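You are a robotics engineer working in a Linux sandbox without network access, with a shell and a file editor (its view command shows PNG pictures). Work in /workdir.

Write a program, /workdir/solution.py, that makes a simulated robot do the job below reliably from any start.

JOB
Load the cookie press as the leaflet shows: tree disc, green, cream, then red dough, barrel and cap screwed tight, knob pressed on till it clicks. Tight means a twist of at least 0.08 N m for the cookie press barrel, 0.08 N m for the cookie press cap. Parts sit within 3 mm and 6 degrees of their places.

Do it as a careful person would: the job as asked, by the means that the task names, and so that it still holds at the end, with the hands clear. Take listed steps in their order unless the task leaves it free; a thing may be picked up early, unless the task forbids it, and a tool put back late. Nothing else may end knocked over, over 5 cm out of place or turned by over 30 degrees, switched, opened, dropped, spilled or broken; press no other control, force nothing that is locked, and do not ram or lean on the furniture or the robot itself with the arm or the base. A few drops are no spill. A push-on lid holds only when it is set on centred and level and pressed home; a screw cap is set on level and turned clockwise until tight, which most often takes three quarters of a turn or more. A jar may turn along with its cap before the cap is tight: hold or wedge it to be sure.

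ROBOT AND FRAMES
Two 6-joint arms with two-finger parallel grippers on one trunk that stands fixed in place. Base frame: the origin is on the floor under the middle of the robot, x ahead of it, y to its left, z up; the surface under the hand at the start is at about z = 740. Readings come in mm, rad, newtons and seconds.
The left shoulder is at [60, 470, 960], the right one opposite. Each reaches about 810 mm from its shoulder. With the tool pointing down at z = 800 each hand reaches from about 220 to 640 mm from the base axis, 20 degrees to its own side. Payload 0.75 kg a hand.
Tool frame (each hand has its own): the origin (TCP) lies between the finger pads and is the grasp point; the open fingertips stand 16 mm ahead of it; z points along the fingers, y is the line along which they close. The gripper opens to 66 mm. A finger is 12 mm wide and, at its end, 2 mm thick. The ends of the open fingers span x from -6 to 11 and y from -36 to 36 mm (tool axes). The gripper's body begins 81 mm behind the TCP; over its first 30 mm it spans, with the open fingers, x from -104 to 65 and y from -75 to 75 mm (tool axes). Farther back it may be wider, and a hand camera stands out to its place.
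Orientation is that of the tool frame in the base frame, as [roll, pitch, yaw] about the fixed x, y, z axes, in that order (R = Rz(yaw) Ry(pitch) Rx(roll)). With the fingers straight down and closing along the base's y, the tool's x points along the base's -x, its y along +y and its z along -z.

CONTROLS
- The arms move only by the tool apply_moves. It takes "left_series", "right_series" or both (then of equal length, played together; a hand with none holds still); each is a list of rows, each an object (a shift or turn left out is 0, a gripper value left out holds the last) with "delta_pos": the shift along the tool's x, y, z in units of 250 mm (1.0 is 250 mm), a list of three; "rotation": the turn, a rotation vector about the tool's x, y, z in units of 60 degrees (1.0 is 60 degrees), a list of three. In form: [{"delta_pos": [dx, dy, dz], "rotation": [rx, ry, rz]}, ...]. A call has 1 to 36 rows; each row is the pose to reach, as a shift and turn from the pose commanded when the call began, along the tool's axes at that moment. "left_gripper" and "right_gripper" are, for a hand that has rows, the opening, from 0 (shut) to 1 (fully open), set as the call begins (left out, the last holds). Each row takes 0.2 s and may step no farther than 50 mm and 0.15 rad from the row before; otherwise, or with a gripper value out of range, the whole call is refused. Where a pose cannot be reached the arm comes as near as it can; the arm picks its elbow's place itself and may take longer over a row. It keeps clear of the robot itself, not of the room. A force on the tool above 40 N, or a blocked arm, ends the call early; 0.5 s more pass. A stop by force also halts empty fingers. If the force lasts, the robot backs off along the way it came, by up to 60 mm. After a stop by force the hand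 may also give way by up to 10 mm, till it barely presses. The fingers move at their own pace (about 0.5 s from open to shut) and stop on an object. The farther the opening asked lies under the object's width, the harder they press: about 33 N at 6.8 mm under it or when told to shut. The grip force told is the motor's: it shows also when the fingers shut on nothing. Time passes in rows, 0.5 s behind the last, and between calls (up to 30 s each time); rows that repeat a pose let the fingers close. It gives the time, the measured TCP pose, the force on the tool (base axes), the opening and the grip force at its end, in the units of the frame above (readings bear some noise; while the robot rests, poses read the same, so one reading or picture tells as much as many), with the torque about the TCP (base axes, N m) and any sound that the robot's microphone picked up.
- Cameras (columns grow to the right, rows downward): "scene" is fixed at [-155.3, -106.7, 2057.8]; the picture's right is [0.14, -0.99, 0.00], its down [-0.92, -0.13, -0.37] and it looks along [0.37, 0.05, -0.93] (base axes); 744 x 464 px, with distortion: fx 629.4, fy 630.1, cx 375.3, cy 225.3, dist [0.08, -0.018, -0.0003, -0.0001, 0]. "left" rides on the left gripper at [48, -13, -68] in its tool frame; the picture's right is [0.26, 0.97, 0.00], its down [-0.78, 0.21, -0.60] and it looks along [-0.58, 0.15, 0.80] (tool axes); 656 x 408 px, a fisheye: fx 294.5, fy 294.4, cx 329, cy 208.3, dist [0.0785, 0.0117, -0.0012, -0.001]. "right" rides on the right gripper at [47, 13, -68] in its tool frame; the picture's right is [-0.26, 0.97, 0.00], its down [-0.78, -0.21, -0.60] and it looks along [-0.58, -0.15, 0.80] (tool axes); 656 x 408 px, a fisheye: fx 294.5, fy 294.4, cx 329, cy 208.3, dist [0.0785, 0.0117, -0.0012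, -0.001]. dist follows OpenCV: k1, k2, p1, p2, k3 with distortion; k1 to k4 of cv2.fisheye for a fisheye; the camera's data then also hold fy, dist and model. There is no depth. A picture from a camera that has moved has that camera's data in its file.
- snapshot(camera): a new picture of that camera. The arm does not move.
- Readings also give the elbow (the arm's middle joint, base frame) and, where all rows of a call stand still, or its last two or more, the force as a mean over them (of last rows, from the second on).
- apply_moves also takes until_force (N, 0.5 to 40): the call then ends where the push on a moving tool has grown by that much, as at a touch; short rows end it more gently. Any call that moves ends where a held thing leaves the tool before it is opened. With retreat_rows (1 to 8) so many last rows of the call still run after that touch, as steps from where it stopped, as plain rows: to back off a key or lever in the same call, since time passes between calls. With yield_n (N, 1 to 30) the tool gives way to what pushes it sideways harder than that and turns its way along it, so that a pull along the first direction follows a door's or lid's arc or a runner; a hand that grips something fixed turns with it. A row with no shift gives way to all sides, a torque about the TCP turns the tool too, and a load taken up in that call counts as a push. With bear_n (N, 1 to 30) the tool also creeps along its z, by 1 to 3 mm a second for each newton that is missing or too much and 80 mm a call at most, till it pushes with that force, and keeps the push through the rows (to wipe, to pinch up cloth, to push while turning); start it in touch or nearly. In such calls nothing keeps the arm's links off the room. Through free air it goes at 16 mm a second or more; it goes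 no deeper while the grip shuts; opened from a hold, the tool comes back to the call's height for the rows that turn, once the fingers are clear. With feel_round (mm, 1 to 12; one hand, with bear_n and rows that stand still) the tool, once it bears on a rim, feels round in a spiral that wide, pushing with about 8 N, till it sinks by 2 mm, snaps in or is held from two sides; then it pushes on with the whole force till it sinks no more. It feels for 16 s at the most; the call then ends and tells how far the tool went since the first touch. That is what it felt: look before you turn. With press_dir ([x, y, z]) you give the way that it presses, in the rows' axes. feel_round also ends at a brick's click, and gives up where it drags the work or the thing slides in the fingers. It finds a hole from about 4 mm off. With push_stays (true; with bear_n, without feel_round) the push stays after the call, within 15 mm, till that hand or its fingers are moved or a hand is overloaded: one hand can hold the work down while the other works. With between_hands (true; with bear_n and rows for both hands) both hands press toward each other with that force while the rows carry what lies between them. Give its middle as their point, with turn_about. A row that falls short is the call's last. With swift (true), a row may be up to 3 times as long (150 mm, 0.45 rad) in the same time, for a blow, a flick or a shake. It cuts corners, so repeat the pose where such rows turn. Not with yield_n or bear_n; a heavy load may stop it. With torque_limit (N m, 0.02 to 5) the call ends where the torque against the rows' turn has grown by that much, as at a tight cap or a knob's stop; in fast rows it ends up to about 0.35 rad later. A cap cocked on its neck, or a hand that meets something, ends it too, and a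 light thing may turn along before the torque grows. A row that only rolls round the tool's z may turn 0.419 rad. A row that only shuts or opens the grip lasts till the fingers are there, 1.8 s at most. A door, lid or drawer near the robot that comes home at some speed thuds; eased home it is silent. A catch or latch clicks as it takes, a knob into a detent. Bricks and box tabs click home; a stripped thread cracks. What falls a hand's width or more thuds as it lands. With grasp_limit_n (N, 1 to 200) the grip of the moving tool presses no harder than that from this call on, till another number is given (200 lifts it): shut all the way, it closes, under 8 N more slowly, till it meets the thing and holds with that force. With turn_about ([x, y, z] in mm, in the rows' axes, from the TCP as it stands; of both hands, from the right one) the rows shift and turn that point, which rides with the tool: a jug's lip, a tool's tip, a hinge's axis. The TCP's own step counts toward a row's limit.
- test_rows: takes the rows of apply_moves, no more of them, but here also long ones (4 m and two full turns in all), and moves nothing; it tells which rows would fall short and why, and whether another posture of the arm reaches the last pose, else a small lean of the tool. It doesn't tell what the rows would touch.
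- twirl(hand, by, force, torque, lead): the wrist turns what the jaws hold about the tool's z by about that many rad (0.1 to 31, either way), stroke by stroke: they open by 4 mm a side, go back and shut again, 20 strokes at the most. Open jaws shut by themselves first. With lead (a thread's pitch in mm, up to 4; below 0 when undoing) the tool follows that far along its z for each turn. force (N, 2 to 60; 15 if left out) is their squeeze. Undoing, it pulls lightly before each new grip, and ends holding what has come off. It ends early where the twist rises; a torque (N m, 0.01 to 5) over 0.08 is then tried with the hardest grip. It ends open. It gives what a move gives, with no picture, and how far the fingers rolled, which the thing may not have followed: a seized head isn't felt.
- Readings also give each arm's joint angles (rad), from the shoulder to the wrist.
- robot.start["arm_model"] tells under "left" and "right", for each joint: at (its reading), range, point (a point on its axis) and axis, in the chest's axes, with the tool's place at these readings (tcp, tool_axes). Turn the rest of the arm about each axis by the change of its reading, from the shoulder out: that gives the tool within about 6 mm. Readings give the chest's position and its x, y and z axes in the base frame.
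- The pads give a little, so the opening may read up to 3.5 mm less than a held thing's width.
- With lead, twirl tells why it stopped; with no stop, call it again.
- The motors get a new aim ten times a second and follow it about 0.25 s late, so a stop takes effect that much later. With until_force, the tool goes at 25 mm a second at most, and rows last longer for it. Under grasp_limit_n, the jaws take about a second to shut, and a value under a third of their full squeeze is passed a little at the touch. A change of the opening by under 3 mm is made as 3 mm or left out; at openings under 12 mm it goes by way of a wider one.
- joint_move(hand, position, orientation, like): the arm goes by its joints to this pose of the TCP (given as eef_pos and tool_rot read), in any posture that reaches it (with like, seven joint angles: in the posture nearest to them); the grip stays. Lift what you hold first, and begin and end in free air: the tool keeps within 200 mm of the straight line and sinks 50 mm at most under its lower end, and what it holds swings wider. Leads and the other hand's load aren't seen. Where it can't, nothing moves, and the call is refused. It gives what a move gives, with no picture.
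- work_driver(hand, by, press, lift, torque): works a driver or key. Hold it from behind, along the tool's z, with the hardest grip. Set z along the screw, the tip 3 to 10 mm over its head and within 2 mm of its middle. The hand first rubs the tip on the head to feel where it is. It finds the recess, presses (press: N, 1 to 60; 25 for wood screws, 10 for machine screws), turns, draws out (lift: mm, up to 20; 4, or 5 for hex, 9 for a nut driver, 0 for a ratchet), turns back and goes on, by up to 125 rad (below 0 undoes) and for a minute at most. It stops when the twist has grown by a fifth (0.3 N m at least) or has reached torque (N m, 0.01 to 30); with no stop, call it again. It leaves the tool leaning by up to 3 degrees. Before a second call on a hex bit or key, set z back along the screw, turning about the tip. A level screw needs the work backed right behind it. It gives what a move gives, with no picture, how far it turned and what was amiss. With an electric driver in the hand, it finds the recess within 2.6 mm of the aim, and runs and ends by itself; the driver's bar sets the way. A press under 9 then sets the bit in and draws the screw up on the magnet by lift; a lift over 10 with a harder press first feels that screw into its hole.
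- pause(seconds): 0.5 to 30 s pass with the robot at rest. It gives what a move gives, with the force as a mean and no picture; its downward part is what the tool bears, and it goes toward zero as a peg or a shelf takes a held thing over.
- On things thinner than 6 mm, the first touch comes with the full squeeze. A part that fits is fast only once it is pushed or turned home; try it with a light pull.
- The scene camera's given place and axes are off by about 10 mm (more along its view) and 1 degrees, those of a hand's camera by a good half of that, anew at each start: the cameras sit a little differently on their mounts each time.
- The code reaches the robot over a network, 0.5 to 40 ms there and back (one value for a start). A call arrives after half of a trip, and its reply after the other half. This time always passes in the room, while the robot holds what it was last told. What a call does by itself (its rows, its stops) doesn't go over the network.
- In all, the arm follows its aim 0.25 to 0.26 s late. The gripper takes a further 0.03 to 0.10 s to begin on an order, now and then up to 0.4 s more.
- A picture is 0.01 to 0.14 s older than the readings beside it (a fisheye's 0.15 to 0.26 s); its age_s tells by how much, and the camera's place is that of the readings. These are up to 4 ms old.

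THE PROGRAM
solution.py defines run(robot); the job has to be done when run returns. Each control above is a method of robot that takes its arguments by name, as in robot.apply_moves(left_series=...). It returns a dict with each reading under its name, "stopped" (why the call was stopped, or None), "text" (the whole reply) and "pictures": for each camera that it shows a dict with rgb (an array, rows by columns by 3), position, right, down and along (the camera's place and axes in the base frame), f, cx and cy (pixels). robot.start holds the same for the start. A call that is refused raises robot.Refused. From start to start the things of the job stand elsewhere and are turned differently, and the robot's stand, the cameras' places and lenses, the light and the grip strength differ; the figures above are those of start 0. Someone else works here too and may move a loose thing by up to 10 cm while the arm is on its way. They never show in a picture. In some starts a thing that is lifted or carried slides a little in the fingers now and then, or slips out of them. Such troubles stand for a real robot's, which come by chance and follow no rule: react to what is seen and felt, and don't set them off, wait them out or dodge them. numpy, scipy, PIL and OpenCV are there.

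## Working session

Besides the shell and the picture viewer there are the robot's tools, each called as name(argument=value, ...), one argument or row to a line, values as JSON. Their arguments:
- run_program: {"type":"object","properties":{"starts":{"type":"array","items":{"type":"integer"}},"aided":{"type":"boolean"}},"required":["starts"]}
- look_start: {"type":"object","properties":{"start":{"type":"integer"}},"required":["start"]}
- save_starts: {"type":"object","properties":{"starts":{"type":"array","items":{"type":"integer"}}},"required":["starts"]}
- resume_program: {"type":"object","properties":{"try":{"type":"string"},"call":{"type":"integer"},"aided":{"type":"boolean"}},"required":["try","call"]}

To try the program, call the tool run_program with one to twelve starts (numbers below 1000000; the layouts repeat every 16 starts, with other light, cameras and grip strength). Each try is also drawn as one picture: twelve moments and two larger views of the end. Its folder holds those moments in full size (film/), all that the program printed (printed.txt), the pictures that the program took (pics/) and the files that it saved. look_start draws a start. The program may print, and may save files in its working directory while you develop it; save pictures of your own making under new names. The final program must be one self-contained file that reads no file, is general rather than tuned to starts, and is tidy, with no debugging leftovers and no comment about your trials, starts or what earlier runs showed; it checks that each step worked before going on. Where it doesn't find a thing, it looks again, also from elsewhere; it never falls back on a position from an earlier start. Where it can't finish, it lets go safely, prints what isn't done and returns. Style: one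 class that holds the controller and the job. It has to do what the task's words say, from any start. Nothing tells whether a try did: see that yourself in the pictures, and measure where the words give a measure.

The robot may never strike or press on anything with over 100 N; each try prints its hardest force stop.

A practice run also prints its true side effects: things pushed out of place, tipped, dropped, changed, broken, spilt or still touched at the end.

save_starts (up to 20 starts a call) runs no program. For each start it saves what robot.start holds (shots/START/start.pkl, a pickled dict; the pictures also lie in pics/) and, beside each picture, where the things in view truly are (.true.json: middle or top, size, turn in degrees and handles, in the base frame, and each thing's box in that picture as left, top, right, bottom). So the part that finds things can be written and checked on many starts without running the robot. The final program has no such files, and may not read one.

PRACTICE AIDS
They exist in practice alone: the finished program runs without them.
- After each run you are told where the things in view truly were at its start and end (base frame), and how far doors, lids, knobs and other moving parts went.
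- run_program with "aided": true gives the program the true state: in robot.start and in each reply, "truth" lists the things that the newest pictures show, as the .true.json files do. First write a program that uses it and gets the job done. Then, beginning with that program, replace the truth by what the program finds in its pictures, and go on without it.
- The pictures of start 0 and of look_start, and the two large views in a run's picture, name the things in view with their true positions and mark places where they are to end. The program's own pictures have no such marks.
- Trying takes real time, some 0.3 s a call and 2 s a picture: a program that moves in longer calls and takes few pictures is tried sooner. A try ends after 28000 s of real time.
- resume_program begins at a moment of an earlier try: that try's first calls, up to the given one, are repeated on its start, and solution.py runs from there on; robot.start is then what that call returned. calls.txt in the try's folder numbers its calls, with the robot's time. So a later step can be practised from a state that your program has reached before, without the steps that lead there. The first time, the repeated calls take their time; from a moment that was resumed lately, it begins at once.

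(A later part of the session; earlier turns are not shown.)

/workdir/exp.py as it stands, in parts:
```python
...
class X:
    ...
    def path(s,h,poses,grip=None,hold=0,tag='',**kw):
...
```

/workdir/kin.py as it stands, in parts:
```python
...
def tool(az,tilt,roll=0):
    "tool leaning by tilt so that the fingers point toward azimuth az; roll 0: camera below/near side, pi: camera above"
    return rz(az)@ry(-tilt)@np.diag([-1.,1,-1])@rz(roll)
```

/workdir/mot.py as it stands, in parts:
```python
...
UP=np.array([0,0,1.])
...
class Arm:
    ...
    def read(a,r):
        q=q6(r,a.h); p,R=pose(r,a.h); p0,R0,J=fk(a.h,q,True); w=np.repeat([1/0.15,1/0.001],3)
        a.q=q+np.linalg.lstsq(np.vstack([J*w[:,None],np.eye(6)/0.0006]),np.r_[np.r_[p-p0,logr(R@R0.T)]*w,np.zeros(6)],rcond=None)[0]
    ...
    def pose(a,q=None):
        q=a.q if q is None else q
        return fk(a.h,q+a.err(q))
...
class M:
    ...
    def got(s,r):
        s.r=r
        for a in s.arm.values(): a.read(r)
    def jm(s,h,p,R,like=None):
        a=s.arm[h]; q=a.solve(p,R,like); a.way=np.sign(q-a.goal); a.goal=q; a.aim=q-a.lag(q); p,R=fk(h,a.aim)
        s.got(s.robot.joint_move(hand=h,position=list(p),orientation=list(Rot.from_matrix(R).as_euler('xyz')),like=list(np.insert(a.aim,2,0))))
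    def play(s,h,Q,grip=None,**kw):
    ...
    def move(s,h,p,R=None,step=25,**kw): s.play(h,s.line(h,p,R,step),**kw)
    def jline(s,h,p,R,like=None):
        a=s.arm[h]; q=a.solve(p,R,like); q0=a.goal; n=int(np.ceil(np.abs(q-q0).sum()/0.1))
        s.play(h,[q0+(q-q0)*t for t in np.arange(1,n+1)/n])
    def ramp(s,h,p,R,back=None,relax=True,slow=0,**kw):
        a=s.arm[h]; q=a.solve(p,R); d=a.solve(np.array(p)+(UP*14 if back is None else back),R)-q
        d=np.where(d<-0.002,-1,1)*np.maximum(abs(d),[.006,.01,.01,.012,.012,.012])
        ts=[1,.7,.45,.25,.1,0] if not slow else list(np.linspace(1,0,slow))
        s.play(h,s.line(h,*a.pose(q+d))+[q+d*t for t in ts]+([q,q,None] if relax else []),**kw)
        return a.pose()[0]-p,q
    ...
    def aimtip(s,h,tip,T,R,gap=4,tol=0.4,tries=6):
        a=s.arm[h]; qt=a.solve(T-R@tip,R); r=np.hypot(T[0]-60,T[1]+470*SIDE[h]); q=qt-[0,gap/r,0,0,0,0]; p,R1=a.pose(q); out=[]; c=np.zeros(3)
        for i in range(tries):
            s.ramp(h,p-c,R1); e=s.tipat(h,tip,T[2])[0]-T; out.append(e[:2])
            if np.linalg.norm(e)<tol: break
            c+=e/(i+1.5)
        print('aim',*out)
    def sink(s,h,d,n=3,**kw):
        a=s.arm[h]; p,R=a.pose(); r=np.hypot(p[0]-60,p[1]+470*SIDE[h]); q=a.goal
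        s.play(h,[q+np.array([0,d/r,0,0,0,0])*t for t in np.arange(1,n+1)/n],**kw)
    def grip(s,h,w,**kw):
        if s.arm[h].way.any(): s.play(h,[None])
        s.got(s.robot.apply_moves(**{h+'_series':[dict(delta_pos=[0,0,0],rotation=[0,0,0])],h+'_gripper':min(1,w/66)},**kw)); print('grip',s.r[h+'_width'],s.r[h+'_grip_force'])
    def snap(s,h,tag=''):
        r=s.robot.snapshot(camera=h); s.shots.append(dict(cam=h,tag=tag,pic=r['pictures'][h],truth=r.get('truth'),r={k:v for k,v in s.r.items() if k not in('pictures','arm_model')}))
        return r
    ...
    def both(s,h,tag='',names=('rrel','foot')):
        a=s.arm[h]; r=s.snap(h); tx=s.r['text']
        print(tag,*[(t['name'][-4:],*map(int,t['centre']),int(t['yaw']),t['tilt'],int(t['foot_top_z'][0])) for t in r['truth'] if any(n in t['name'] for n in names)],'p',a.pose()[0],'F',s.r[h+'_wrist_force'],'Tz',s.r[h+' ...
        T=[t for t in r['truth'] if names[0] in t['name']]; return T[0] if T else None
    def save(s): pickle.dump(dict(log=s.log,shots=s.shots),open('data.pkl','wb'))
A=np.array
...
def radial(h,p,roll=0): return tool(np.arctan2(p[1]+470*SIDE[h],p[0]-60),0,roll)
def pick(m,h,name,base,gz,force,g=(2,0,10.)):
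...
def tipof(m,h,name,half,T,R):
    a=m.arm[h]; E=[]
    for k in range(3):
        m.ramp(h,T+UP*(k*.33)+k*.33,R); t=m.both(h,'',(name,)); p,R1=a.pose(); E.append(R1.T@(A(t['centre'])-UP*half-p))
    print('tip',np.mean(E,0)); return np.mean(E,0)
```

resume_program(
  try="027_start16",
  call=438,
  aided=true,
)

```text
start 16: the program ran to its end; ended at 606 s after 20 calls; force stops 0; side effects: press red broken; picture: runs/028_start16/film.png
truly, at the start (base frame, mm): cookie press foot middle [456.0, 66.0, 764.0], turned 44.0 degrees; tree disc middle [284.0, 237.0, 761.0], turned -50.0 degrees; chilled green dough middle [286.0, -287.0, 764.0], turned 69.0 degrees; chilled cream dough middle [223.0, -379.0, 764.0], turned 76.0 degrees; chilled red dough middle [367.0, -135.0, 764.0], turned -33.0 degrees; cookie press plunger middle [502.0, -222.0, 800.0], turned -163.0 degrees; cookie press barrel middle [499.0, 208.0, 772.0], turned 123.0 degrees; cookie press cap middle [447.0, -356.0, 763.0], turned 107.0 degrees; cookie press knob middle [405.0, 321.0, 764.0], turned -21.0 degrees; flower disc middle [285.0, 152.0, 761.0], turned -50.0 degrees; blue work board middle [356.0, -7.0, 750.0], turned -90.0 degrees; star disc middle [283.0, 322.0, 761.0], turned -50.0 degrees; cookie press leaflet middle [685.0, 18.0, 873.0], turned -89.0 degrees
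truly, at the end (base frame, mm): cookie press foot middle [350.0, -256.0, 764.0], turned 136.0 degrees; chilled green dough middle [350.0, -254.0, 778.0], turned -75.0 degrees; chilled cream dough middle [349.0, -255.0, 806.0], turned -54.0 degrees; chilled red dough middle [350.0, -255.0, 830.0], turned 175.0 degrees; cookie press plunger middle [349.0, -256.0, 891.0], turned 63.0 degrees; cookie press barrel middle [350.0, -256.0, 827.0], turned 105.0 degrees; cookie press cap middle [350.0, -256.0, 890.0], turned -15.0 degrees; cookie press knob middle [349.0, -256.0, 943.0], turned -81.0 degrees; star disc middle [284.0, 322.0, 761.0], turned -50.0 degrees; flower disc middle [285.0, 152.0, 761.0], turned -50.0 degrees; blue work board middle [356.0, -7.0, 750.0], turned -90.0 degrees
push4 ('knob', 350, -256, 948, -81, 2, 933) p [ 354.1 -255.   962.5] F [2.4, 1.2, 6.6] Tz 0.01 lag5 -1   
push8 ('knob', 349, -257, 946, -81, 3, 931) p [ 353.3 -255.6  960.8] F [2.4, 1.8, 6.9] Tz 0.04 lag5 2   
push12 ('knob', 349, -257, 944, -81, 3, 928) p [ 353.5 -255.6  958.3] F [-0.6, 1.0, 8.7] Tz -0.02 lag5 2   
push16 ('knob', 349, -257, 942, -81, 2, 927) p [ 353.3 -255.6  956.4] F [0.0, 2.3, 10.8] Tz -0.02 lag5 4   
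push20 ('knob', 349, -257, 941, -81, 2, 926) p [ 352.9 -256.2  955.4] F [3.8, 4.0, 14.5] Tz -0.04 lag5 0   
push24 ('knob', 348, -258, 940, -80, 2, 924) p [ 352.6 -257.   953.5] F [4.0, 4.6, 17.1] Tz 0.0 lag5 2   
push28 ('knob', 348, -259, 937, -80, 2, 922) p [ 352.  -257.5  951.2] F [1.4, 2.9, 15.7] Tz -0.01 lag5 -3   
heard: snap
rel ('knob', 349, -256, 944, -81, 0, 929) p [ 352.8 -254.7  957.5] F [0.5, 1.2, -6.2] Tz 0.0 lag5 0   
grip 65.6 0.0
up ('knob', 349, -256, 943, -81, 0, 929) p [ 352.3 -255.2 1009.3] F [0.8, 0.1, -5.7] Tz 0.0 lag5 3
```

```bash
cd /workdir; ls runs/005*/pics | head -50; ls tools; cat runs/028_start16/printed.txt | tail -5; python3 - <<'E'
import pickle
d=pickle.load(open('/workdir/runs/028_start16/data.pkl','rb'))
for s in d['shots']:
    print([(t['name'][-12:],t['centre'],t['size'],t['foot_top_z']) for t in s['truth'] if 'dough' in t['name'] or 'plunger' in t['name']])
print(d['shots'][-3]['r']['text'])
E
```

```text
000_left.json
000_left.png
000_right.json
000_right.png
000_scene.json
000_scene.png
006_left.json
006_left.png
008_left.json
008_left.png
011_left.json
011_left.png
013_left.json
013_left.png
015_left.json
015_left.png
021_left.json
021_left.png
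025_left.json
025_left.png
028_left.json
028_left.png
032_left.json
032_left.png
035_left.json
035_left.png
039_left.json
039_left.png
042_left.json
042_left.png
045_left.json
045_left.png
049_left.json
049_left.png
052_left.json
052_left.png
056_left.json
056_left.png
059_left.json
059_left.png
063_left.json
063_left.png
066_left.json
066_left.png
070_left.json
070_left.png
073_left.json
073_left.png
077_left.json
077_left.png
mont.py
push28 ('knob', 348, -259, 937, -80, 2, 922) p [ 352.  -257.5  951.2] F [1.4, 2.9, 15.7] Tz -0.01 lag5 -3   
heard: snap
rel ('knob', 349, -256, 944, -81, 0, 929) p [ 352.8 -254.7  957.5] F [0.5, 1.2, -6.2] Tz 0.0 lag5 0   
grip 65.6 0.0
up ('knob', 349, -256, 943, -81, 0, 929) p [ 352.3 -255.2 1009.3] F [0.8, 0.1, -5.7] Tz 0.0 lag5 3   
[(' green dough', [350.0, -254.0, 778.0], [37.0, 36.0, 28.0], [764.0, 792.0])]
[(' green dough', [350.0, -254.0, 778.0], [37.0, 36.0, 28.0], [764.0, 792.0])]
[(' green dough', [350.0, -254.0, 778.0], [37.0, 36.0, 28.0], [764.0, 792.0])]
[(' green dough', [350.0, -254.0, 778.0], [37.0, 36.0, 28.0], [764.0, 792.0])]
[(' green dough', [350.0, -254.0, 778.0], [37.0, 36.0, 28.0], [764.0, 792.0])]
[(' green dough', [350.0, -254.0, 778.0], [37.0, 36.0, 28.0], [764.0, 792.0])]
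[(' green dough', [350.0, -254.0, 778.0], [37.0, 36.0, 28.0], [764.0, 793.0])]
[(' green dough', [350.0, -254.0, 778.0], [37.0, 36.0, 28.0], [764.0, 792.0])]
[(' green dough', [350.0, -254.0, 778.0], [37.0, 36.0, 28.0], [764.0, 792.0])]
time_s: 603.8
left_eef_pos: [298.4, 354.5, 1000.0]
left_tool_rot: [3.133, -0.044, 2.639]
left_wrist_force: [2.0, -1.0, 0.1]
left_mean force: [1.48, -0.56, -0.43]
left_wrist_torque: [-0.02, -0.05, 0.0]
left_width: 66.0
left_grip_force: 0.1
left_joint angles: [0.459, -0.26, 0.0, 2.051, -0.01, 1.393, -0.042]
left_elbow: [43.0, 479.0, 1265.0]
right_eef_pos: [347.9, -254.9, 954.3]
right_tool_rot: [3.096, -0.06, -2.484]
right_wrist_force: [1.4, 2.9, 15.7]
right_mean force: [4.33, 5.57, 18.59]
right_wrist_torque: [0.15, -0.05, -0.01]
right_width: 38.6
right_grip_force: 27.2
right_joint angles: [0.618, 0.098, 0.0, 1.81, 0.045, 1.295, -0.054]
right_elbow: [131.9, -419.1, 1253.0]
right joints allow a turn about the tool's z of: [2.967, -2.967]
chest position: [-0.1, 0.1, 959.8]
chest axes: [[1.0, 0.0, 0.0001], [0.0, 1.0, -0.0002], [-0.0001, 0.0002, 1.0]]
heard: snap
```

View /workdir/runs/028_start16/film.png

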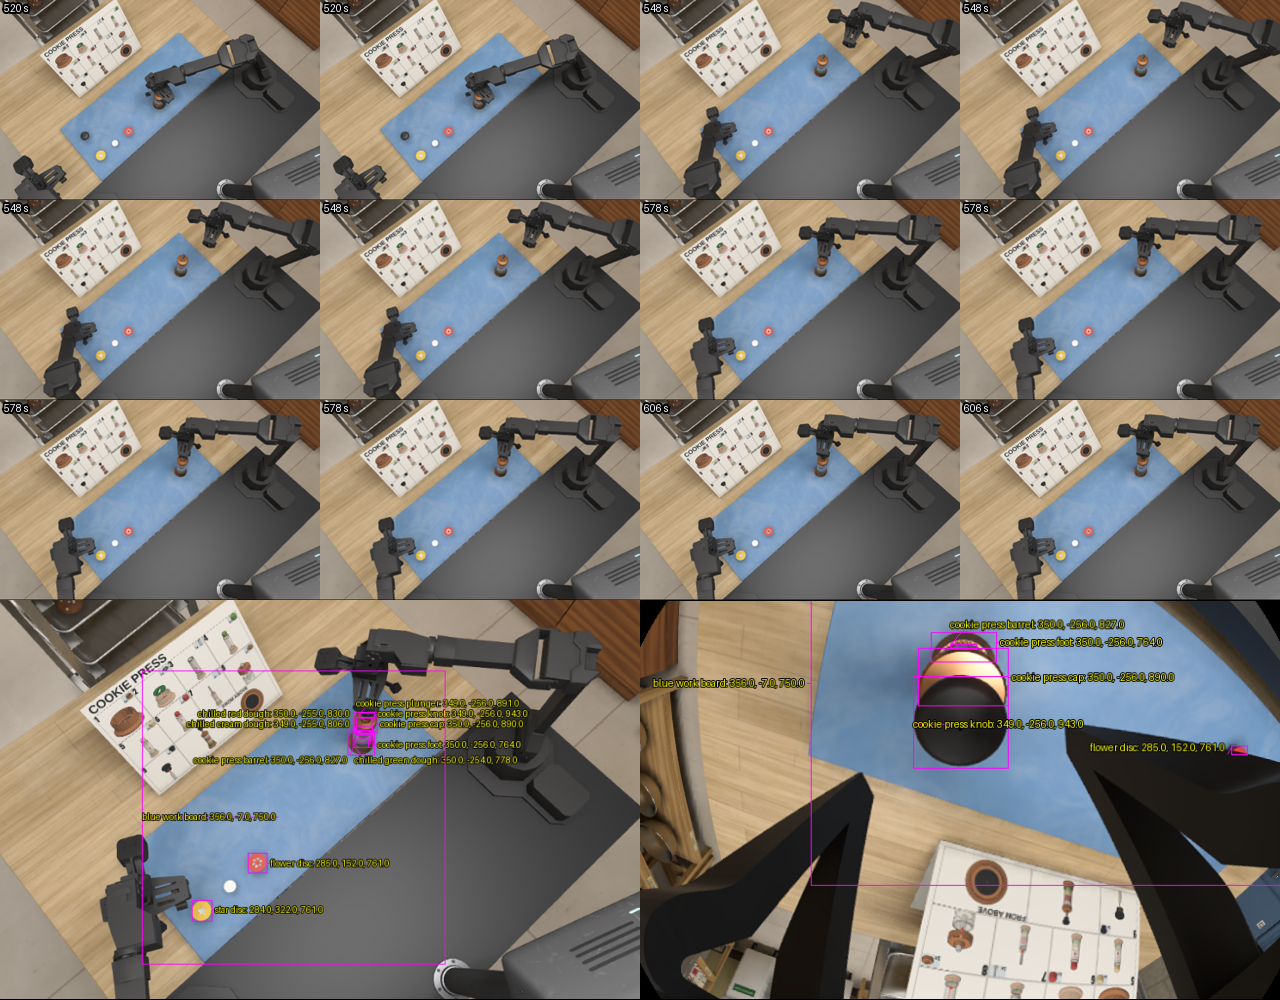

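```bash
cd /workdir; cat > solution.py <<'E'
import sys; sys.path.insert(0,'/workdir')
from mot import *
def run(robot):
    m=M(robot)
    try:
        h='right'; a=m.arm[h]
        for p in ([560,-110,1030],[560,-40,990],[540,-120,960]):
            m.jm(h,p,tool(0.3,0.2,0)); m.snap(h)
        m.jm(h,[300,-350,1050],radial(h,[300,-350]))
        h='left'
        for p in ([560,110,1030],[540,60,990]):
            m.jm(h,p,tool(-0.3,0.2,0)); m.snap(h)
    finally: m.save()
E
```

```text
(no output)
```

run_program(
  starts=[16],
  aided=true,
)

```text
start 16: the program crashed; ended at 0 s after 0 calls; force stops 0; side effects: none; picture: runs/029_start16/film.png
truly, at the start (base frame, mm): cookie press foot middle [456.0, 66.0, 764.0], turned 44.0 degrees; tree disc middle [284.0, 237.0, 761.0], turned -50.0 degrees; chilled green dough middle [286.0, -287.0, 764.0], turned 69.0 degrees; chilled cream dough middle [223.0, -379.0, 764.0], turned 76.0 degrees; chilled red dough middle [367.0, -135.0, 764.0], turned -33.0 degrees; cookie press plunger middle [502.0, -222.0, 800.0], turned -163.0 degrees; cookie press barrel middle [499.0, 208.0, 772.0], turned 123.0 degrees; cookie press cap middle [447.0, -356.0, 763.0], turned 107.0 degrees; cookie press knob middle [405.0, 321.0, 764.0], turned -21.0 degrees; flower disc middle [285.0, 152.0, 761.0], turned -50.0 degrees; blue work board middle [356.0, -7.0, 750.0], turned -90.0 degrees; star disc middle [283.0, 322.0, 761.0], turned -50.0 degrees; cookie press leaflet middle [685.0, 18.0, 873.0], turned -89.0 degrees
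truly, at the end (base frame, mm): cookie press foot middle [456.0, 66.0, 764.0], turned 44.0 degrees; tree disc middle [284.0, 237.0, 761.0], turned -50.0 degrees; chilled green dough middle [286.0, -287.0, 764.0], turned 69.0 degrees; chilled cream dough middle [223.0, -379.0, 764.0], turned 76.0 degrees; chilled red dough middle [367.0, -135.0, 764.0], turned -33.0 degrees; cookie press plunger middle [502.0, -222.0, 800.0], turned -163.0 degrees; cookie press barrel middle [499.0, 208.0, 772.0], turned 123.0 degrees; cookie press cap middle [447.0, -356.0, 763.0], turned 107.0 degrees; cookie press knob middle [405.0, 321.0, 764.0], turned -21.0 degrees; flower disc middle [285.0, 152.0, 761.0], turned -50.0 degrees; blue work board middle [356.0, -7.0, 750.0], turned -90.0 degrees; star disc middle [283.0, 322.0, 761.0], turned -50.0 degrees; cookie press leaflet middle [685.0, 18.0, 873.0], turned -89.0 degrees
Traceback (most recent call last):
  File "solution.py", line 8, in run
    m.jm(h,p,tool(0.3,0.2,0)); m.snap(h)
    ~~~~^^^^^^^^^^^^^^^^^^^^^
  File "/workdir/mot.py", line 37, in jm
    a=s.arm[h]; q=a.solve(p,R,like); a.way=np.sign(q-a.goal); a.goal=q; a.aim=q-a.lag(q); p,R=fk(h,a.aim)
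                  ~~~~~~~^^^^^^^^^^
  File "/workdir/mot.py", line 25, in solve
    if q is None: raise RuntimeError('out of reach')
                  ^^^^^^^^^^^^^^^^^^^^^^^^^^^^^^^^^^
RuntimeError: out of reach
```

```bash
cd /workdir; cat > solution.py <<'E'
import sys; sys.path.insert(0,'/workdir')
from mot import *
def run(robot):
    m=M(robot)
    try:
        h='right'; a=m.arm[h]
        for p in ([500,-110,960],[530,-100,900],[530,-20,900]):
            m.jm(h,p,tool(0.2,0.35,0)); m.snap(h)
        m.jm(h,[300,-350,1050],radial(h,[300,-350]))
    finally: m.save()
E
```

```text
(no output)
```

run_program(
  starts=[16],
  aided=true,
)

```text
start 16: the program crashed; ended at 2 s after 4 calls; force stops 0; side effects: none; picture: runs/030_start16/film.png
truly, at the start (base frame, mm): cookie press foot middle [456.0, 66.0, 764.0], turned 44.0 degrees; tree disc middle [284.0, 237.0, 761.0], turned -50.0 degrees; chilled green dough middle [286.0, -287.0, 764.0], turned 69.0 degrees; chilled cream dough middle [223.0, -379.0, 764.0], turned 76.0 degrees; chilled red dough middle [367.0, -135.0, 764.0], turned -33.0 degrees; cookie press plunger middle [502.0, -222.0, 800.0], turned -163.0 degrees; cookie press barrel middle [499.0, 208.0, 772.0], turned 123.0 degrees; cookie press cap middle [447.0, -356.0, 763.0], turned 107.0 degrees; cookie press knob middle [405.0, 321.0, 764.0], turned -21.0 degrees; flower disc middle [285.0, 152.0, 761.0], turned -50.0 degrees; blue work board middle [356.0, -7.0, 750.0], turned -90.0 degrees; star disc middle [283.0, 322.0, 761.0], turned -50.0 degrees; cookie press leaflet middle [685.0, 18.0, 873.0], turned -89.0 degrees
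truly, at the end (base frame, mm): cookie press foot middle [456.0, 66.0, 764.0], turned 44.0 degrees; tree disc middle [284.0, 237.0, 761.0], turned -50.0 degrees; chilled green dough middle [286.0, -287.0, 764.0], turned 69.0 degrees; chilled cream dough middle [223.0, -379.0, 764.0], turned 76.0 degrees; chilled red dough middle [367.0, -135.0, 764.0], turned -33.0 degrees; cookie press plunger middle [502.0, -222.0, 800.0], turned -163.0 degrees; cookie press barrel middle [499.0, 208.0, 772.0], turned 123.0 degrees; cookie press cap middle [447.0, -356.0, 763.0], turned 107.0 degrees; cookie press knob middle [405.0, 321.0, 764.0], turned -21.0 degrees; cookie press leaflet middle [685.0, 18.0, 873.0], turned -89.0 degrees; blue work board middle [356.0, -7.0, 750.0], turned -90.0 degrees; flower disc middle [285.0, 152.0, 761.0], turned -50.0 degrees; star disc middle [283.0, 322.0, 761.0], turned -50.0 degrees
Traceback (most recent call last):
  File "solution.py", line 8, in run
    m.jm(h,p,tool(0.2,0.35,0)); m.snap(h)
    ~~~~^^^^^^^^^^^^^^^^^^^^^^
  File "/workdir/mot.py", line 37, in jm
    a=s.arm[h]; q=a.solve(p,R,like); a.way=np.sign(q-a.goal); a.goal=q; a.aim=q-a.lag(q); p,R=fk(h,a.aim)
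                  ~~~~~~~^^^^^^^^^^
  File "/workdir/mot.py", line 25, in solve
    if q is None: raise RuntimeError('out of reach')
                  ^^^^^^^^^^^^^^^^^^^^^^^^^^^^^^^^^^
RuntimeError: out of reach
```

```bash
cd /workdir; ls runs/030_start16/pics; python3 - <<'E'
import cv2
ims=[cv2.imread(f'/workdir/runs/030_start16/pics/{n}_right.png') for n in ('002','004')]
import numpy as np
cv2.imwrite('/tmp/a.png',np.vstack([cv2.resize(i,None,fx=2,fy=2,interpolation=cv2.INTER_CUBIC) for i in ims]))
E
```

```text
000_left.json
000_left.png
000_right.json
000_right.png
000_scene.json
000_scene.png
002_right.json
002_right.png
004_right.json
004_right.png
```

View /tmp/a.png

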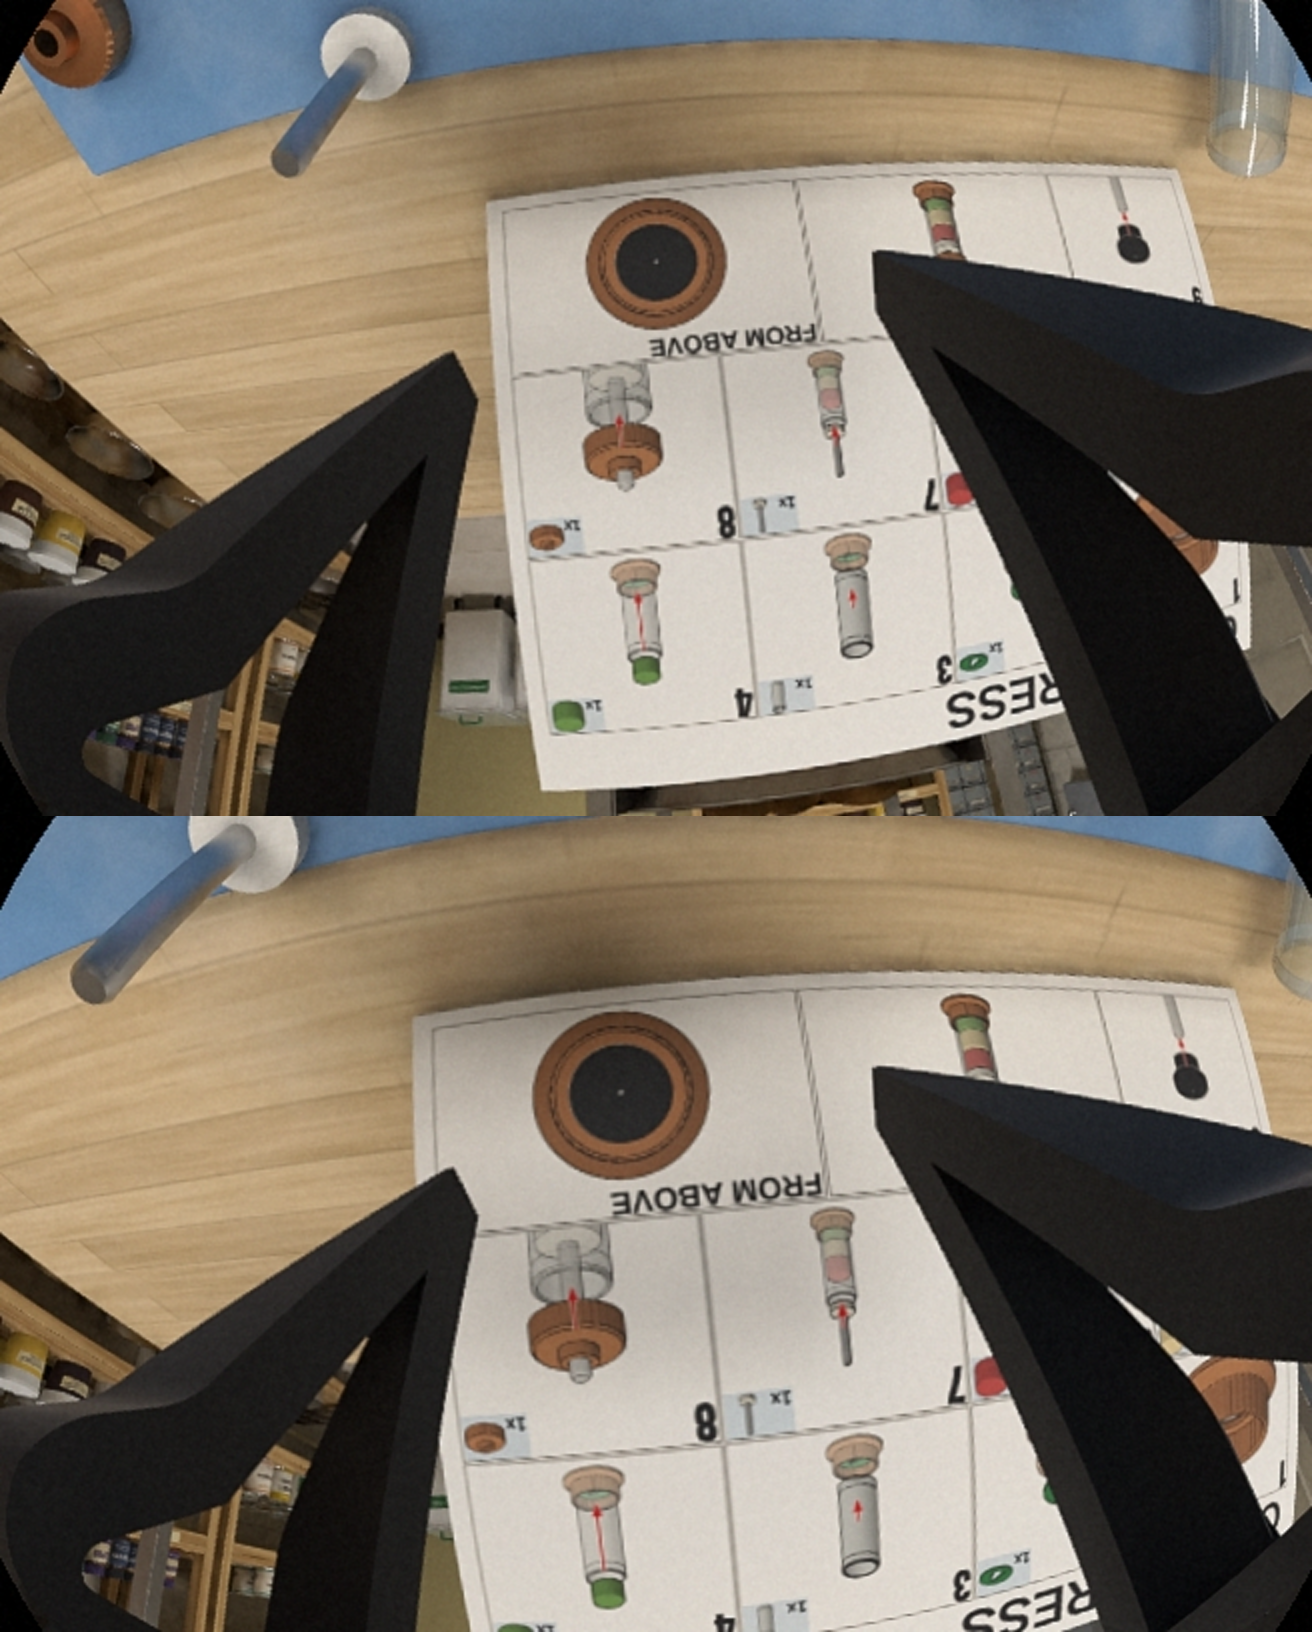

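```bash
cd /workdir; tail -12 runs/027_start16/calls.txt | head -8; python3 - <<'E'
s=open('mot.py').read()
s=s.replace("        s.r=r\n        for a in","        s.r=r\n        if 'heard' in r['text']: print('HEARD',r['time_s'],r['text'][r['text'].find('heard'):])\n        for a in")
open('mot.py','w').write(s)
E
cat > solution.py <<'E'
import sys; sys.path.insert(0,'/workdir')
from mot import *
def tr(m,tag):
    r=m.robot.snapshot(camera='scene'); T=r['truth']+m.robot.snapshot(camera='right')['truth']; o={}
    for t in T:
        for n in ('knob','plunger','red'):
            if n in t['name']: o[n]=(t['centre'][2],*t['foot_top_z'])
    print(tag,o,m.arm['right'].pose()[0],m.r['right_mean force'] if 'right_mean force' in m.r else '')
def run(robot):
    m=M(robot)
    try:
        h='right'; a=m.arm[h]; p,R=a.pose(); m.jm(h,p+UP*1,R); a.way=A([0,1,1,0,0,0.]); m.play(h,[a.goal]*3); tr(m,'s'); q=a.goal
        for f in [4,7,10,13,16,19,22]:
            a.way=A([0,1,1,0,0,0.]); a.push=f; m.play(h,[q]*4); tr(m,'push%d'%f)
            a.push=0; m.move(h,p+UP*8); tr(m,'  pull'); m.move(h,p)
        m.grip(h,66); m.move(h,a.pose()[0]+UP*50); tr(m,'end')
    finally: m.save()
E
```

```text
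428 585.6 s apply_moves
429 588.1 s apply_moves
430 590.6 s apply_moves
431 590.6 s snapshot
432 591.7 s apply_moves
433 591.7 s snapshot
434 592.9 s apply_moves
435 592.9 s snapshot
```

resume_program(
  try="027_start16",
  call=436,
  aided=true,
)

```text
start 16: the program ran to its end; ended at 618 s after 58 calls; force stops 0; side effects: none; picture: runs/031_start16/film.png
truly, at the start (base frame, mm): cookie press foot middle [456.0, 66.0, 764.0], turned 44.0 degrees; tree disc middle [284.0, 237.0, 761.0], turned -50.0 degrees; chilled green dough middle [286.0, -287.0, 764.0], turned 69.0 degrees; chilled cream dough middle [223.0, -379.0, 764.0], turned 76.0 degrees; chilled red dough middle [367.0, -135.0, 764.0], turned -33.0 degrees; cookie press plunger middle [502.0, -222.0, 800.0], turned -163.0 degrees; cookie press barrel middle [499.0, 208.0, 772.0], turned 123.0 degrees; cookie press cap middle [447.0, -356.0, 763.0], turned 107.0 degrees; cookie press knob middle [405.0, 321.0, 764.0], turned -21.0 degrees; flower disc middle [285.0, 152.0, 761.0], turned -50.0 degrees; blue work board middle [356.0, -7.0, 750.0], turned -90.0 degrees; star disc middle [283.0, 322.0, 761.0], turned -50.0 degrees; cookie press leaflet middle [685.0, 18.0, 873.0], turned -89.0 degrees
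truly, at the end (base frame, mm): cookie press foot middle [350.0, -256.0, 764.0], turned 137.0 degrees; chilled green dough middle [350.0, -254.0, 778.0], turned -75.0 degrees; chilled cream dough middle [349.0, -256.0, 806.0], turned -54.0 degrees; chilled red dough middle [349.0, -257.0, 834.0], turned 175.0 degrees; cookie press plunger middle [350.0, -255.0, 897.0], turned 67.0 degrees; cookie press barrel middle [350.0, -256.0, 827.0], turned 105.0 degrees; cookie press cap middle [350.0, -256.0, 890.0], turned -15.0 degrees; cookie press knob middle [350.0, -255.0, 951.0], turned -81.0 degrees; star disc middle [284.0, 322.0, 761.0], turned -50.0 degrees; flower disc middle [285.0, 152.0, 761.0], turned -50.0 degrees; blue work board middle [356.0, -7.0, 750.0], turned -90.0 degrees
s {'red': (834.0, 820.0, 848.0), 'plunger': (898.0, 848.0, 948.0), 'knob': (953.0, 938.0, 968.0)} [ 353.6 -254.7  967.2] [-0.11, 0.16, 1.49]
push4 {'red': (833.0, 819.0, 847.0), 'knob': (950.0, 935.0, 966.0)} [ 353.2 -255.5  964.7] [1.3, 1.09, 4.89]
  pull {'red': (833.0, 819.0, 848.0), 'plunger': (897.0, 847.0, 947.0), 'knob': (960.0, 945.0, 975.0)} [ 354.1 -254.7  974.2] 
push7 {'red': (832.0, 818.0, 847.0), 'knob': (950.0, 934.0, 965.0)} [ 352.7 -255.9  964. ] [-4.02, -2.56, 0.56]
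  pull {'red': (833.0, 819.0, 847.0), 'knob': (960.0, 944.0, 975.0)} [ 353.3 -254.6  973.8] 
push10 {'red': (832.0, 817.0, 846.0), 'knob': (949.0, 933.0, 964.0)} [ 352.9 -256.1  963. ] [-2.67, -1.61, 2.19]
  pull {'red': (833.0, 819.0, 847.0), 'plunger': (897.0, 847.0, 947.0), 'knob': (961.0, 945.0, 976.0)} [ 354.1 -254.7  974.5] 
push13 {'red': (831.0, 817.0, 846.0), 'knob': (948.0, 933.0, 964.0)} [ 353.3 -255.7  962.5] [0.24, 1.15, 4.73]
  pull {'red': (833.0, 819.0, 847.0), 'plunger': (897.0, 847.0, 947.0), 'knob': (961.0, 946.0, 976.0)} [ 354.1 -254.6  974.8] 
push16 {'red': (831.0, 816.0, 845.0), 'plunger': (893.0, 843.0, 944.0), 'knob': (947.0, 932.0, 963.0)} [ 353.1 -257.   961.7] [1.51, 2.29, 6.37]
  pull {'red': (833.0, 819.0, 847.0), 'plunger': (896.0, 846.0, 946.0), 'knob': (961.0, 945.0, 976.0)} [ 353.9 -255.2  974.9] 
push19 {'red': (830.0, 816.0, 845.0), 'plunger': (892.0, 841.0, 942.0), 'knob': (946.0, 930.0, 962.0)} [ 353.5 -257.2  960.1] [1.09, 2.26, 7.71]
  pull {'red': (833.0, 818.0, 847.0), 'plunger': (896.0, 846.0, 946.0), 'knob': (959.0, 944.0, 975.0)} [ 354.  -255.   973.5] 
push22 {'red': (829.0, 814.0, 843.0), 'plunger': (890.0, 839.0, 940.0), 'knob': (943.0, 928.0, 959.0)} [ 352.8 -257.2  957.5] [1.79, 2.86, 10.62]
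  pull {'red': (832.0, 818.0, 846.0), 'plunger': (895.0, 845.0, 945.0), 'knob': (959.0, 945.0, 974.0)} [ 353.7 -254.3  973.6] 
grip 65.6 0.0
end {'red': (834.0, 819.0, 848.0), 'plunger': (897.0, 847.0, 947.0), 'knob': (951.0, 936.0, 965.0)} [ 353.4 -254.8 1014.4]
```

```bash
cd /workdir; tail -8 runs/028_start16/calls.txt; grep -c . runs/028_start16/calls.txt; cat > solution.py <<'E'
import sys; sys.path.insert(0,'/workdir')
from mot import *
def tr(m,tag):
    r=m.robot.snapshot(camera='scene'); T=r['truth']+m.robot.snapshot(camera='right')['truth']; o={}
    for t in T:
        for n in ('knob','plunger','red'):
            if n in t['name']: o[n]=(t['centre'][2],*t['foot_top_z'])
    print(tag,o,m.arm['right'].pose()[0],m.r['right_mean force'] if 'right_mean force' in m.r else '')
def run(robot):
    m=M(robot)
    try:
        h='right'; a=m.arm[h]; p,R=a.pose(); m.jm(h,p+UP*1,R); tr(m,'s')
        m.move(h,p+UP*20); tr(m,'  pull'); m.move(h,p+UP*30); tr(m,'  pull'); m.move(h,p)
        m.grip(h,66); m.move(h,a.pose()[0]+UP*50); tr(m,'end')
    finally: m.save()
E
```

```text
451 602.7 s snapshot
452 603.8 s apply_moves
453 603.8 s snapshot
454 604.5 s apply_moves
455 604.5 s snapshot
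456 605.5 s apply_moves
457 606.4 s apply_moves
458 606.4 s snapshot
458
```

resume_program(
  try="028_start16",
  call=454,
  aided=true,
)

```text
start 16: the program ran to its end; ended at 610 s after 15 calls; force stops 0; side effects: press red broken; picture: runs/032_start16/film.png
truly, at the start (base frame, mm): cookie press foot middle [456.0, 66.0, 764.0], turned 44.0 degrees; tree disc middle [284.0, 237.0, 761.0], turned -50.0 degrees; chilled green dough middle [286.0, -287.0, 764.0], turned 69.0 degrees; chilled cream dough middle [223.0, -379.0, 764.0], turned 76.0 degrees; chilled red dough middle [367.0, -135.0, 764.0], turned -33.0 degrees; cookie press plunger middle [502.0, -222.0, 800.0], turned -163.0 degrees; cookie press barrel middle [499.0, 208.0, 772.0], turned 123.0 degrees; cookie press cap middle [447.0, -356.0, 763.0], turned 107.0 degrees; cookie press knob middle [405.0, 321.0, 764.0], turned -21.0 degrees; flower disc middle [285.0, 152.0, 761.0], turned -50.0 degrees; blue work board middle [356.0, -7.0, 750.0], turned -90.0 degrees; star disc middle [283.0, 322.0, 761.0], turned -50.0 degrees; cookie press leaflet middle [685.0, 18.0, 873.0], turned -89.0 degrees
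truly, at the end (base frame, mm): cookie press foot middle [350.0, -256.0, 764.0], turned 136.0 degrees; chilled green dough middle [350.0, -254.0, 778.0], turned -75.0 degrees; chilled cream dough middle [349.0, -255.0, 806.0], turned -54.0 degrees; chilled red dough middle [350.0, -255.0, 830.0], turned 175.0 degrees; cookie press plunger middle [349.0, -256.0, 891.0], turned 63.0 degrees; cookie press barrel middle [350.0, -256.0, 827.0], turned 105.0 degrees; cookie press cap middle [350.0, -256.0, 890.0], turned -15.0 degrees; cookie press knob middle [349.0, -256.0, 943.0], turned -81.0 degrees; star disc middle [284.0, 322.0, 761.0], turned -50.0 degrees; flower disc middle [285.0, 152.0, 761.0], turned -50.0 degrees; blue work board middle [356.0, -7.0, 750.0], turned -90.0 degrees
s {'red': (830.0, 816.0, 844.0), 'plunger': (891.0, 841.0, 942.0), 'knob': (944.0, 929.0, 959.0)} [ 353.  -254.5  958. ] 
  pull {'red': (830.0, 816.0, 845.0), 'knob': (961.0, 946.0, 976.0)} [ 352.7 -254.7  975. ] 
  pull {'red': (831.0, 816.0, 845.0), 'knob': (971.0, 957.0, 986.0)} [ 352.3 -255.   985.6] 
grip 65.6 0.0
end {'red': (830.0, 816.0, 844.0), 'plunger': (891.0, 841.0, 941.0), 'knob': (943.0, 929.0, 958.0)} [ 353.4 -255.4 1005.5]
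```

```bash
cd /workdir; cat > solution.py <<'E'
import sys; sys.path.insert(0,'/workdir')
from mot import *
def run(robot):
    m=M(robot); S=A([502,-222,850.])
    try:
        h='right'; a=m.arm[h]; m.jm(h,[300,-350,1050],radial(h,[300,-350]))
        h='left'; a=m.arm[h]; m.jm(h,[406,321,1000],radial(h,[406,321]))
        pick(m,h,'knob',[406,321,750],21,200,g=(2,0,8.)); P=A([330,0,750.]); R=radial(h,P); m.move(h,P+UP*70,R); m.ramp(h,P+UP*21.5-R@[2,0,8.],R); m.grip(h,66); m.move(h,P+UP*70); m.both(h,'',('knob',)); m.jm(h,[300,350,1000],radial(h,[300,350]))
        h='right'; a=m.arm[h]; R=radial(h,P); m.move(h,[300,-150,1020]); m.move(h,P+UP*200,R); T=P+UP*21-R@[2,0,8.]; m.move(h,T+UP*40,R); t=m.both(h,'',('knob',)); T=A(t['centre'])+UP*7-R@[2,0,8.]
        m.ramp(h,T,R); m.grip(h,0,grasp_limit_n=200); m.move(h,T+UP*170); R=radial(h,S); m.jline(h,S+UP*70,R); t=m.both(h,'',('plunger',)); S=A(t['centre'])+UP*50
        tip=tipof(m,h,'knob',14.5,S+UP*45,R); m.aimtip(h,tip,S,R); m.both(h,'hover',('knob','plunger'))
        m.sink(h,8); m.sink(h,7); m.both(h,'in',('knob','plunger'))
        for f in range(3,40,3):
            a.push=f; m.play(h,[a.goal]*3); m.both(h,'push%d'%f,('knob','plunger'))
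            if 'heard' in m.r['text'] or m.r['stopped']: break
        a.push=0; m.play(h,[None]); m.both(h,'rel',('knob','plunger')); m.move(h,a.pose()[0]+UP*30);  m.both(h,'up',('knob','plunger'))
    finally: m.save()
E
```

```text
(no output)
```

run_program(
  starts=[16],
  aided=true,
)

```text
start 16: the program ran to its end; ended at 71 s after 58 calls; force stops 0; side effects: press knob is still touched; picture: runs/033_start16/film.png
truly, at the start (base frame, mm): cookie press foot middle [456.0, 66.0, 764.0], turned 44.0 degrees; tree disc middle [284.0, 237.0, 761.0], turned -50.0 degrees; chilled green dough middle [286.0, -287.0, 764.0], turned 69.0 degrees; chilled cream dough middle [223.0, -379.0, 764.0], turned 76.0 degrees; chilled red dough middle [367.0, -135.0, 764.0], turned -33.0 degrees; cookie press plunger middle [502.0, -222.0, 800.0], turned -163.0 degrees; cookie press barrel middle [499.0, 208.0, 772.0], turned 123.0 degrees; cookie press cap middle [447.0, -356.0, 763.0], turned 107.0 degrees; cookie press knob middle [405.0, 321.0, 764.0], turned -21.0 degrees; flower disc middle [285.0, 152.0, 761.0], turned -50.0 degrees; blue work board middle [356.0, -7.0, 750.0], turned -90.0 degrees; star disc middle [283.0, 322.0, 761.0], turned -50.0 degrees; cookie press leaflet middle [685.0, 18.0, 873.0], turned -89.0 degrees
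truly, at the end (base frame, mm): cookie press foot middle [456.0, 66.0, 764.0], turned 44.0 degrees; tree disc middle [284.0, 237.0, 761.0], turned -50.0 degrees; chilled green dough middle [286.0, -287.0, 764.0], turned 69.0 degrees; chilled cream dough middle [223.0, -379.0, 764.0], turned 76.0 degrees; chilled red dough middle [367.0, -135.0, 764.0], turned -33.0 degrees; cookie press plunger middle [498.0, -223.0, 824.0], turned -164.0 degrees; cookie press barrel middle [499.0, 208.0, 772.0], turned 123.0 degrees; cookie press cap middle [447.0, -356.0, 763.0], turned 107.0 degrees; cookie press knob middle [498.0, -223.0, 877.0], turned -88.0 degrees; star disc middle [283.0, 322.0, 761.0], turned -50.0 degrees; blue work board middle [356.0, -7.0, 750.0], turned -90.0 degrees; cookie press leaflet middle [685.0, 18.0, 873.0], turned -89.0 degrees; flower disc middle [285.0, 152.0, 761.0], turned -50.0 degrees
grip 38.4 26.7
grip 38.4 27.1
lifted ('knob', 407, 321, 805, -21, 0, 791) p [406.2 320.  817.5] F [-0.5, -0.9, -7.3] Tz -0.02 lag5 -5   
grip 66.0 0.0
 ('knob', 330, -1, 764, -58, 0, 750) p [328.9   1.6 815.2] F [0.8, -0.5, -5.5] Tz 0.0 lag5 -2   
 ('knob', 330, -1, 764, -58, 0, 750) p [328.8   3.1 820.8] F [1.7, 2.7, 2.1] Tz 0.03 lag5 -3   
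grip 38.6 26.8
 ('nger', 502, -222, 800, -163, 0, 750) p [ 501.9 -223.3  915.9] F [15.5, 7.4, -0.5] Tz 0.01 lag5 -1   
 ('knob', 498, -223, 881, -88, 0, 867) p [ 501.5 -222.3  894.3] F [-1.4, -0.4, -0.5] Tz -0.01 lag5 -5   
 ('knob', 499, -223, 883, -88, 0, 869) p [ 502.2 -221.8  896. ] F [-6.4, -3.8, -1.8] Tz -0.02 lag5 -3   
 ('knob', 500, -223, 883, -88, 0, 868) p [ 503.1 -221.9  895.5] F [5.6, 2.8, 0.6] Tz 0.02 lag5 -3   
tip [ 3.3  0.7 27.4]
aim [-0.8 -1.7] [0.7 1.5] [-0.4 -0.5] [0.5 0.4] [0.4 0.5] [-0.1 -0.1]
hover ('nger', 502, -222, 800, -163, 0, 750) ('knob', 502, -222, 867, -88, 0, 853) p [ 505.5 -221.   880.1] F [-3.3, -0.9, -1.6] Tz -0.01 lag5 -2   
in ('nger', 501, -223, 800, -163, 1, 750) ('knob', 500, -223, 854, -88, 1, 839) p [ 503.7 -222.6  867.1] F [-7.2, -4.4, 3.2] Tz 0.0 lag5 -2   
push3 ('nger', 501, -223, 800, -163, 1, 750) ('knob', 500, -223, 854, -88, 1, 839) p [ 503.6 -222.6  866.8] F [-9.9, -6.1, 2.9] Tz -0.04 lag5 -2   
push6 ('nger', 501, -223, 800, -163, 0, 750) ('knob', 501, -223, 854, -88, 1, 839) p [ 504.2 -221.6  866.3] F [-7.9, -3.3, 6.5] Tz 0.03 lag5 1   
push9 ('nger', 501, -223, 800, -163, 0, 750) ('knob', 501, -223, 853, -88, 1, 838) p [ 504.4 -221.5  865.8] F [-3.2, -2.7, 10.2] Tz -0.02 lag5 1   
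push12 ('nger', 501, -223, 800, -163, 0, 750) ('knob', 501, -223, 853, -88, 1, 838) p [ 504.2 -221.8  865.5] F [-3.6, -1.6, 14.4] Tz 0.01 lag5 1   
HEARD 68.9 heard: snap
push15 ('nger', 501, -223, 800, -163, 0, 750) ('knob', 501, -223, 852, -88, 1, 837) p [ 503.7 -221.4  864.9] F [-3.4, -0.6, 16.5] Tz 0.04 lag5 7   
heard: snap
rel ('nger', 500, -223, 800, -164, 0, 750) ('knob', 500, -223, 853, -88, 0, 838) p [ 503.5 -221.6  865.2] F [-5.3, -3.0, -2.4] Tz 0.02 lag5 3   
up ('nger', 498, -223, 824, -164, 0, 774) ('knob', 498, -223, 877, -88, 0, 862) p [ 501.8 -222.   889.3] F [0.6, 1.1, -7.1] Tz 0.03 lag5 3
```

```bash
cd /workdir; cat > solution.py <<'E'
import sys; sys.path.insert(0,'/workdir')
from mot import *
def tr(m,tag):
    r=m.robot.snapshot(camera='scene'); T=r['truth']+m.snap('left',tag)['truth']; o={}
    for t in T:
        for n in ('knob','plunger','red','foot'):
            if n in t['name']: o[n]=(*map(int,t['centre']),t['tilt'])
    print(tag,o,m.arm['right'].pose()[0],m.arm['left'].pose()[0],m.r['left_width'])
def run(robot):
    m=M(robot); S=A([294,-56,948.])
    try:
        h='right'; a=m.arm[h]; R=radial(h,S); m.jm(h,S+UP*30,R); T=S-UP*61-R@[1,0,10.]; m.ramp(h,T,R); m.grip(h,0,grasp_limit_n=200); m.move(h,T+UP*20,step=5); m.both(h,'carry',(' cap',))
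        D=A([110,-110,0]); m.move(h,T+D+UP*20); m.ramp(h,T+D,R); m.grip(h,66); m.move(h,T+D+UP*120); t=m.both(h,'',('plunger',)); S=A(t['centre'])+UP*50
        m.jm(h,[300,-350,1050],radial(h,[300,-350]))
        h='left'; a=m.arm[h]; m.jm(h,[406,321,1000],radial(h,[406,321]))
        pick(m,h,'knob',[406,321,750],21,200,g=(2,0,8.)); P=A([300,0,750.]); R=radial(h,P); m.move(h,P+UP*70,R); m.ramp(h,P+UP*21.5-R@[2,0,8.],R); m.grip(h,66); m.move(h,P+UP*70); m.both(h,'',('knob',)); m.jm(h,[300,350,1000],radial(h,[300,350]))
        h='right'; a=m.arm[h]; R=radial(h,P); m.move(h,[300,-100,1020]); m.move(h,P+UP*200,R); T=P+UP*21-R@[2,0,8.]; m.move(h,T+UP*40,R); t=m.both(h,'',('knob',)); T=A(t['centre'])+UP*7-R@[2,0,8.]
        m.ramp(h,T,R); m.grip(h,0,grasp_limit_n=200); m.move(h,T+UP*170); m.move(h,[300,-50,1010]); R=tool(-1.0,0,0); m.jline(h,S+UP*70,R)
        tip=tipof(m,h,'knob',14.5,S+UP*45,R); m.aimtip(h,tip,S,R); m.both(h,'hover',('knob','plunger'))
        m.sink(h,8); m.sink(h,6); m.both(h,'in',('knob','plunger'))
        h='left'; a=m.arm[h]; az=np.arctan2(S[1]-470,S[0]-60); R=tool(az,np.pi/2,0); B=S*[1,1,0]+UP*903; T=B+UP*15-R@[0,0,6.]
        m.jm(h,T-R[:,2]*150,R); tr(m,'pre'); m.move(h,T-R[:,2]*60); tr(m,'pre'); m.ramp(h,T-R[:,2]*30,R,back=-R[:,2]*10); tr(m,'pre'); m.ramp(h,T+UP*2,R,back=-R[:,2]*10+UP*2); tr(m,'at')
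    finally: m.save()
E
```

```text
(no output)
```

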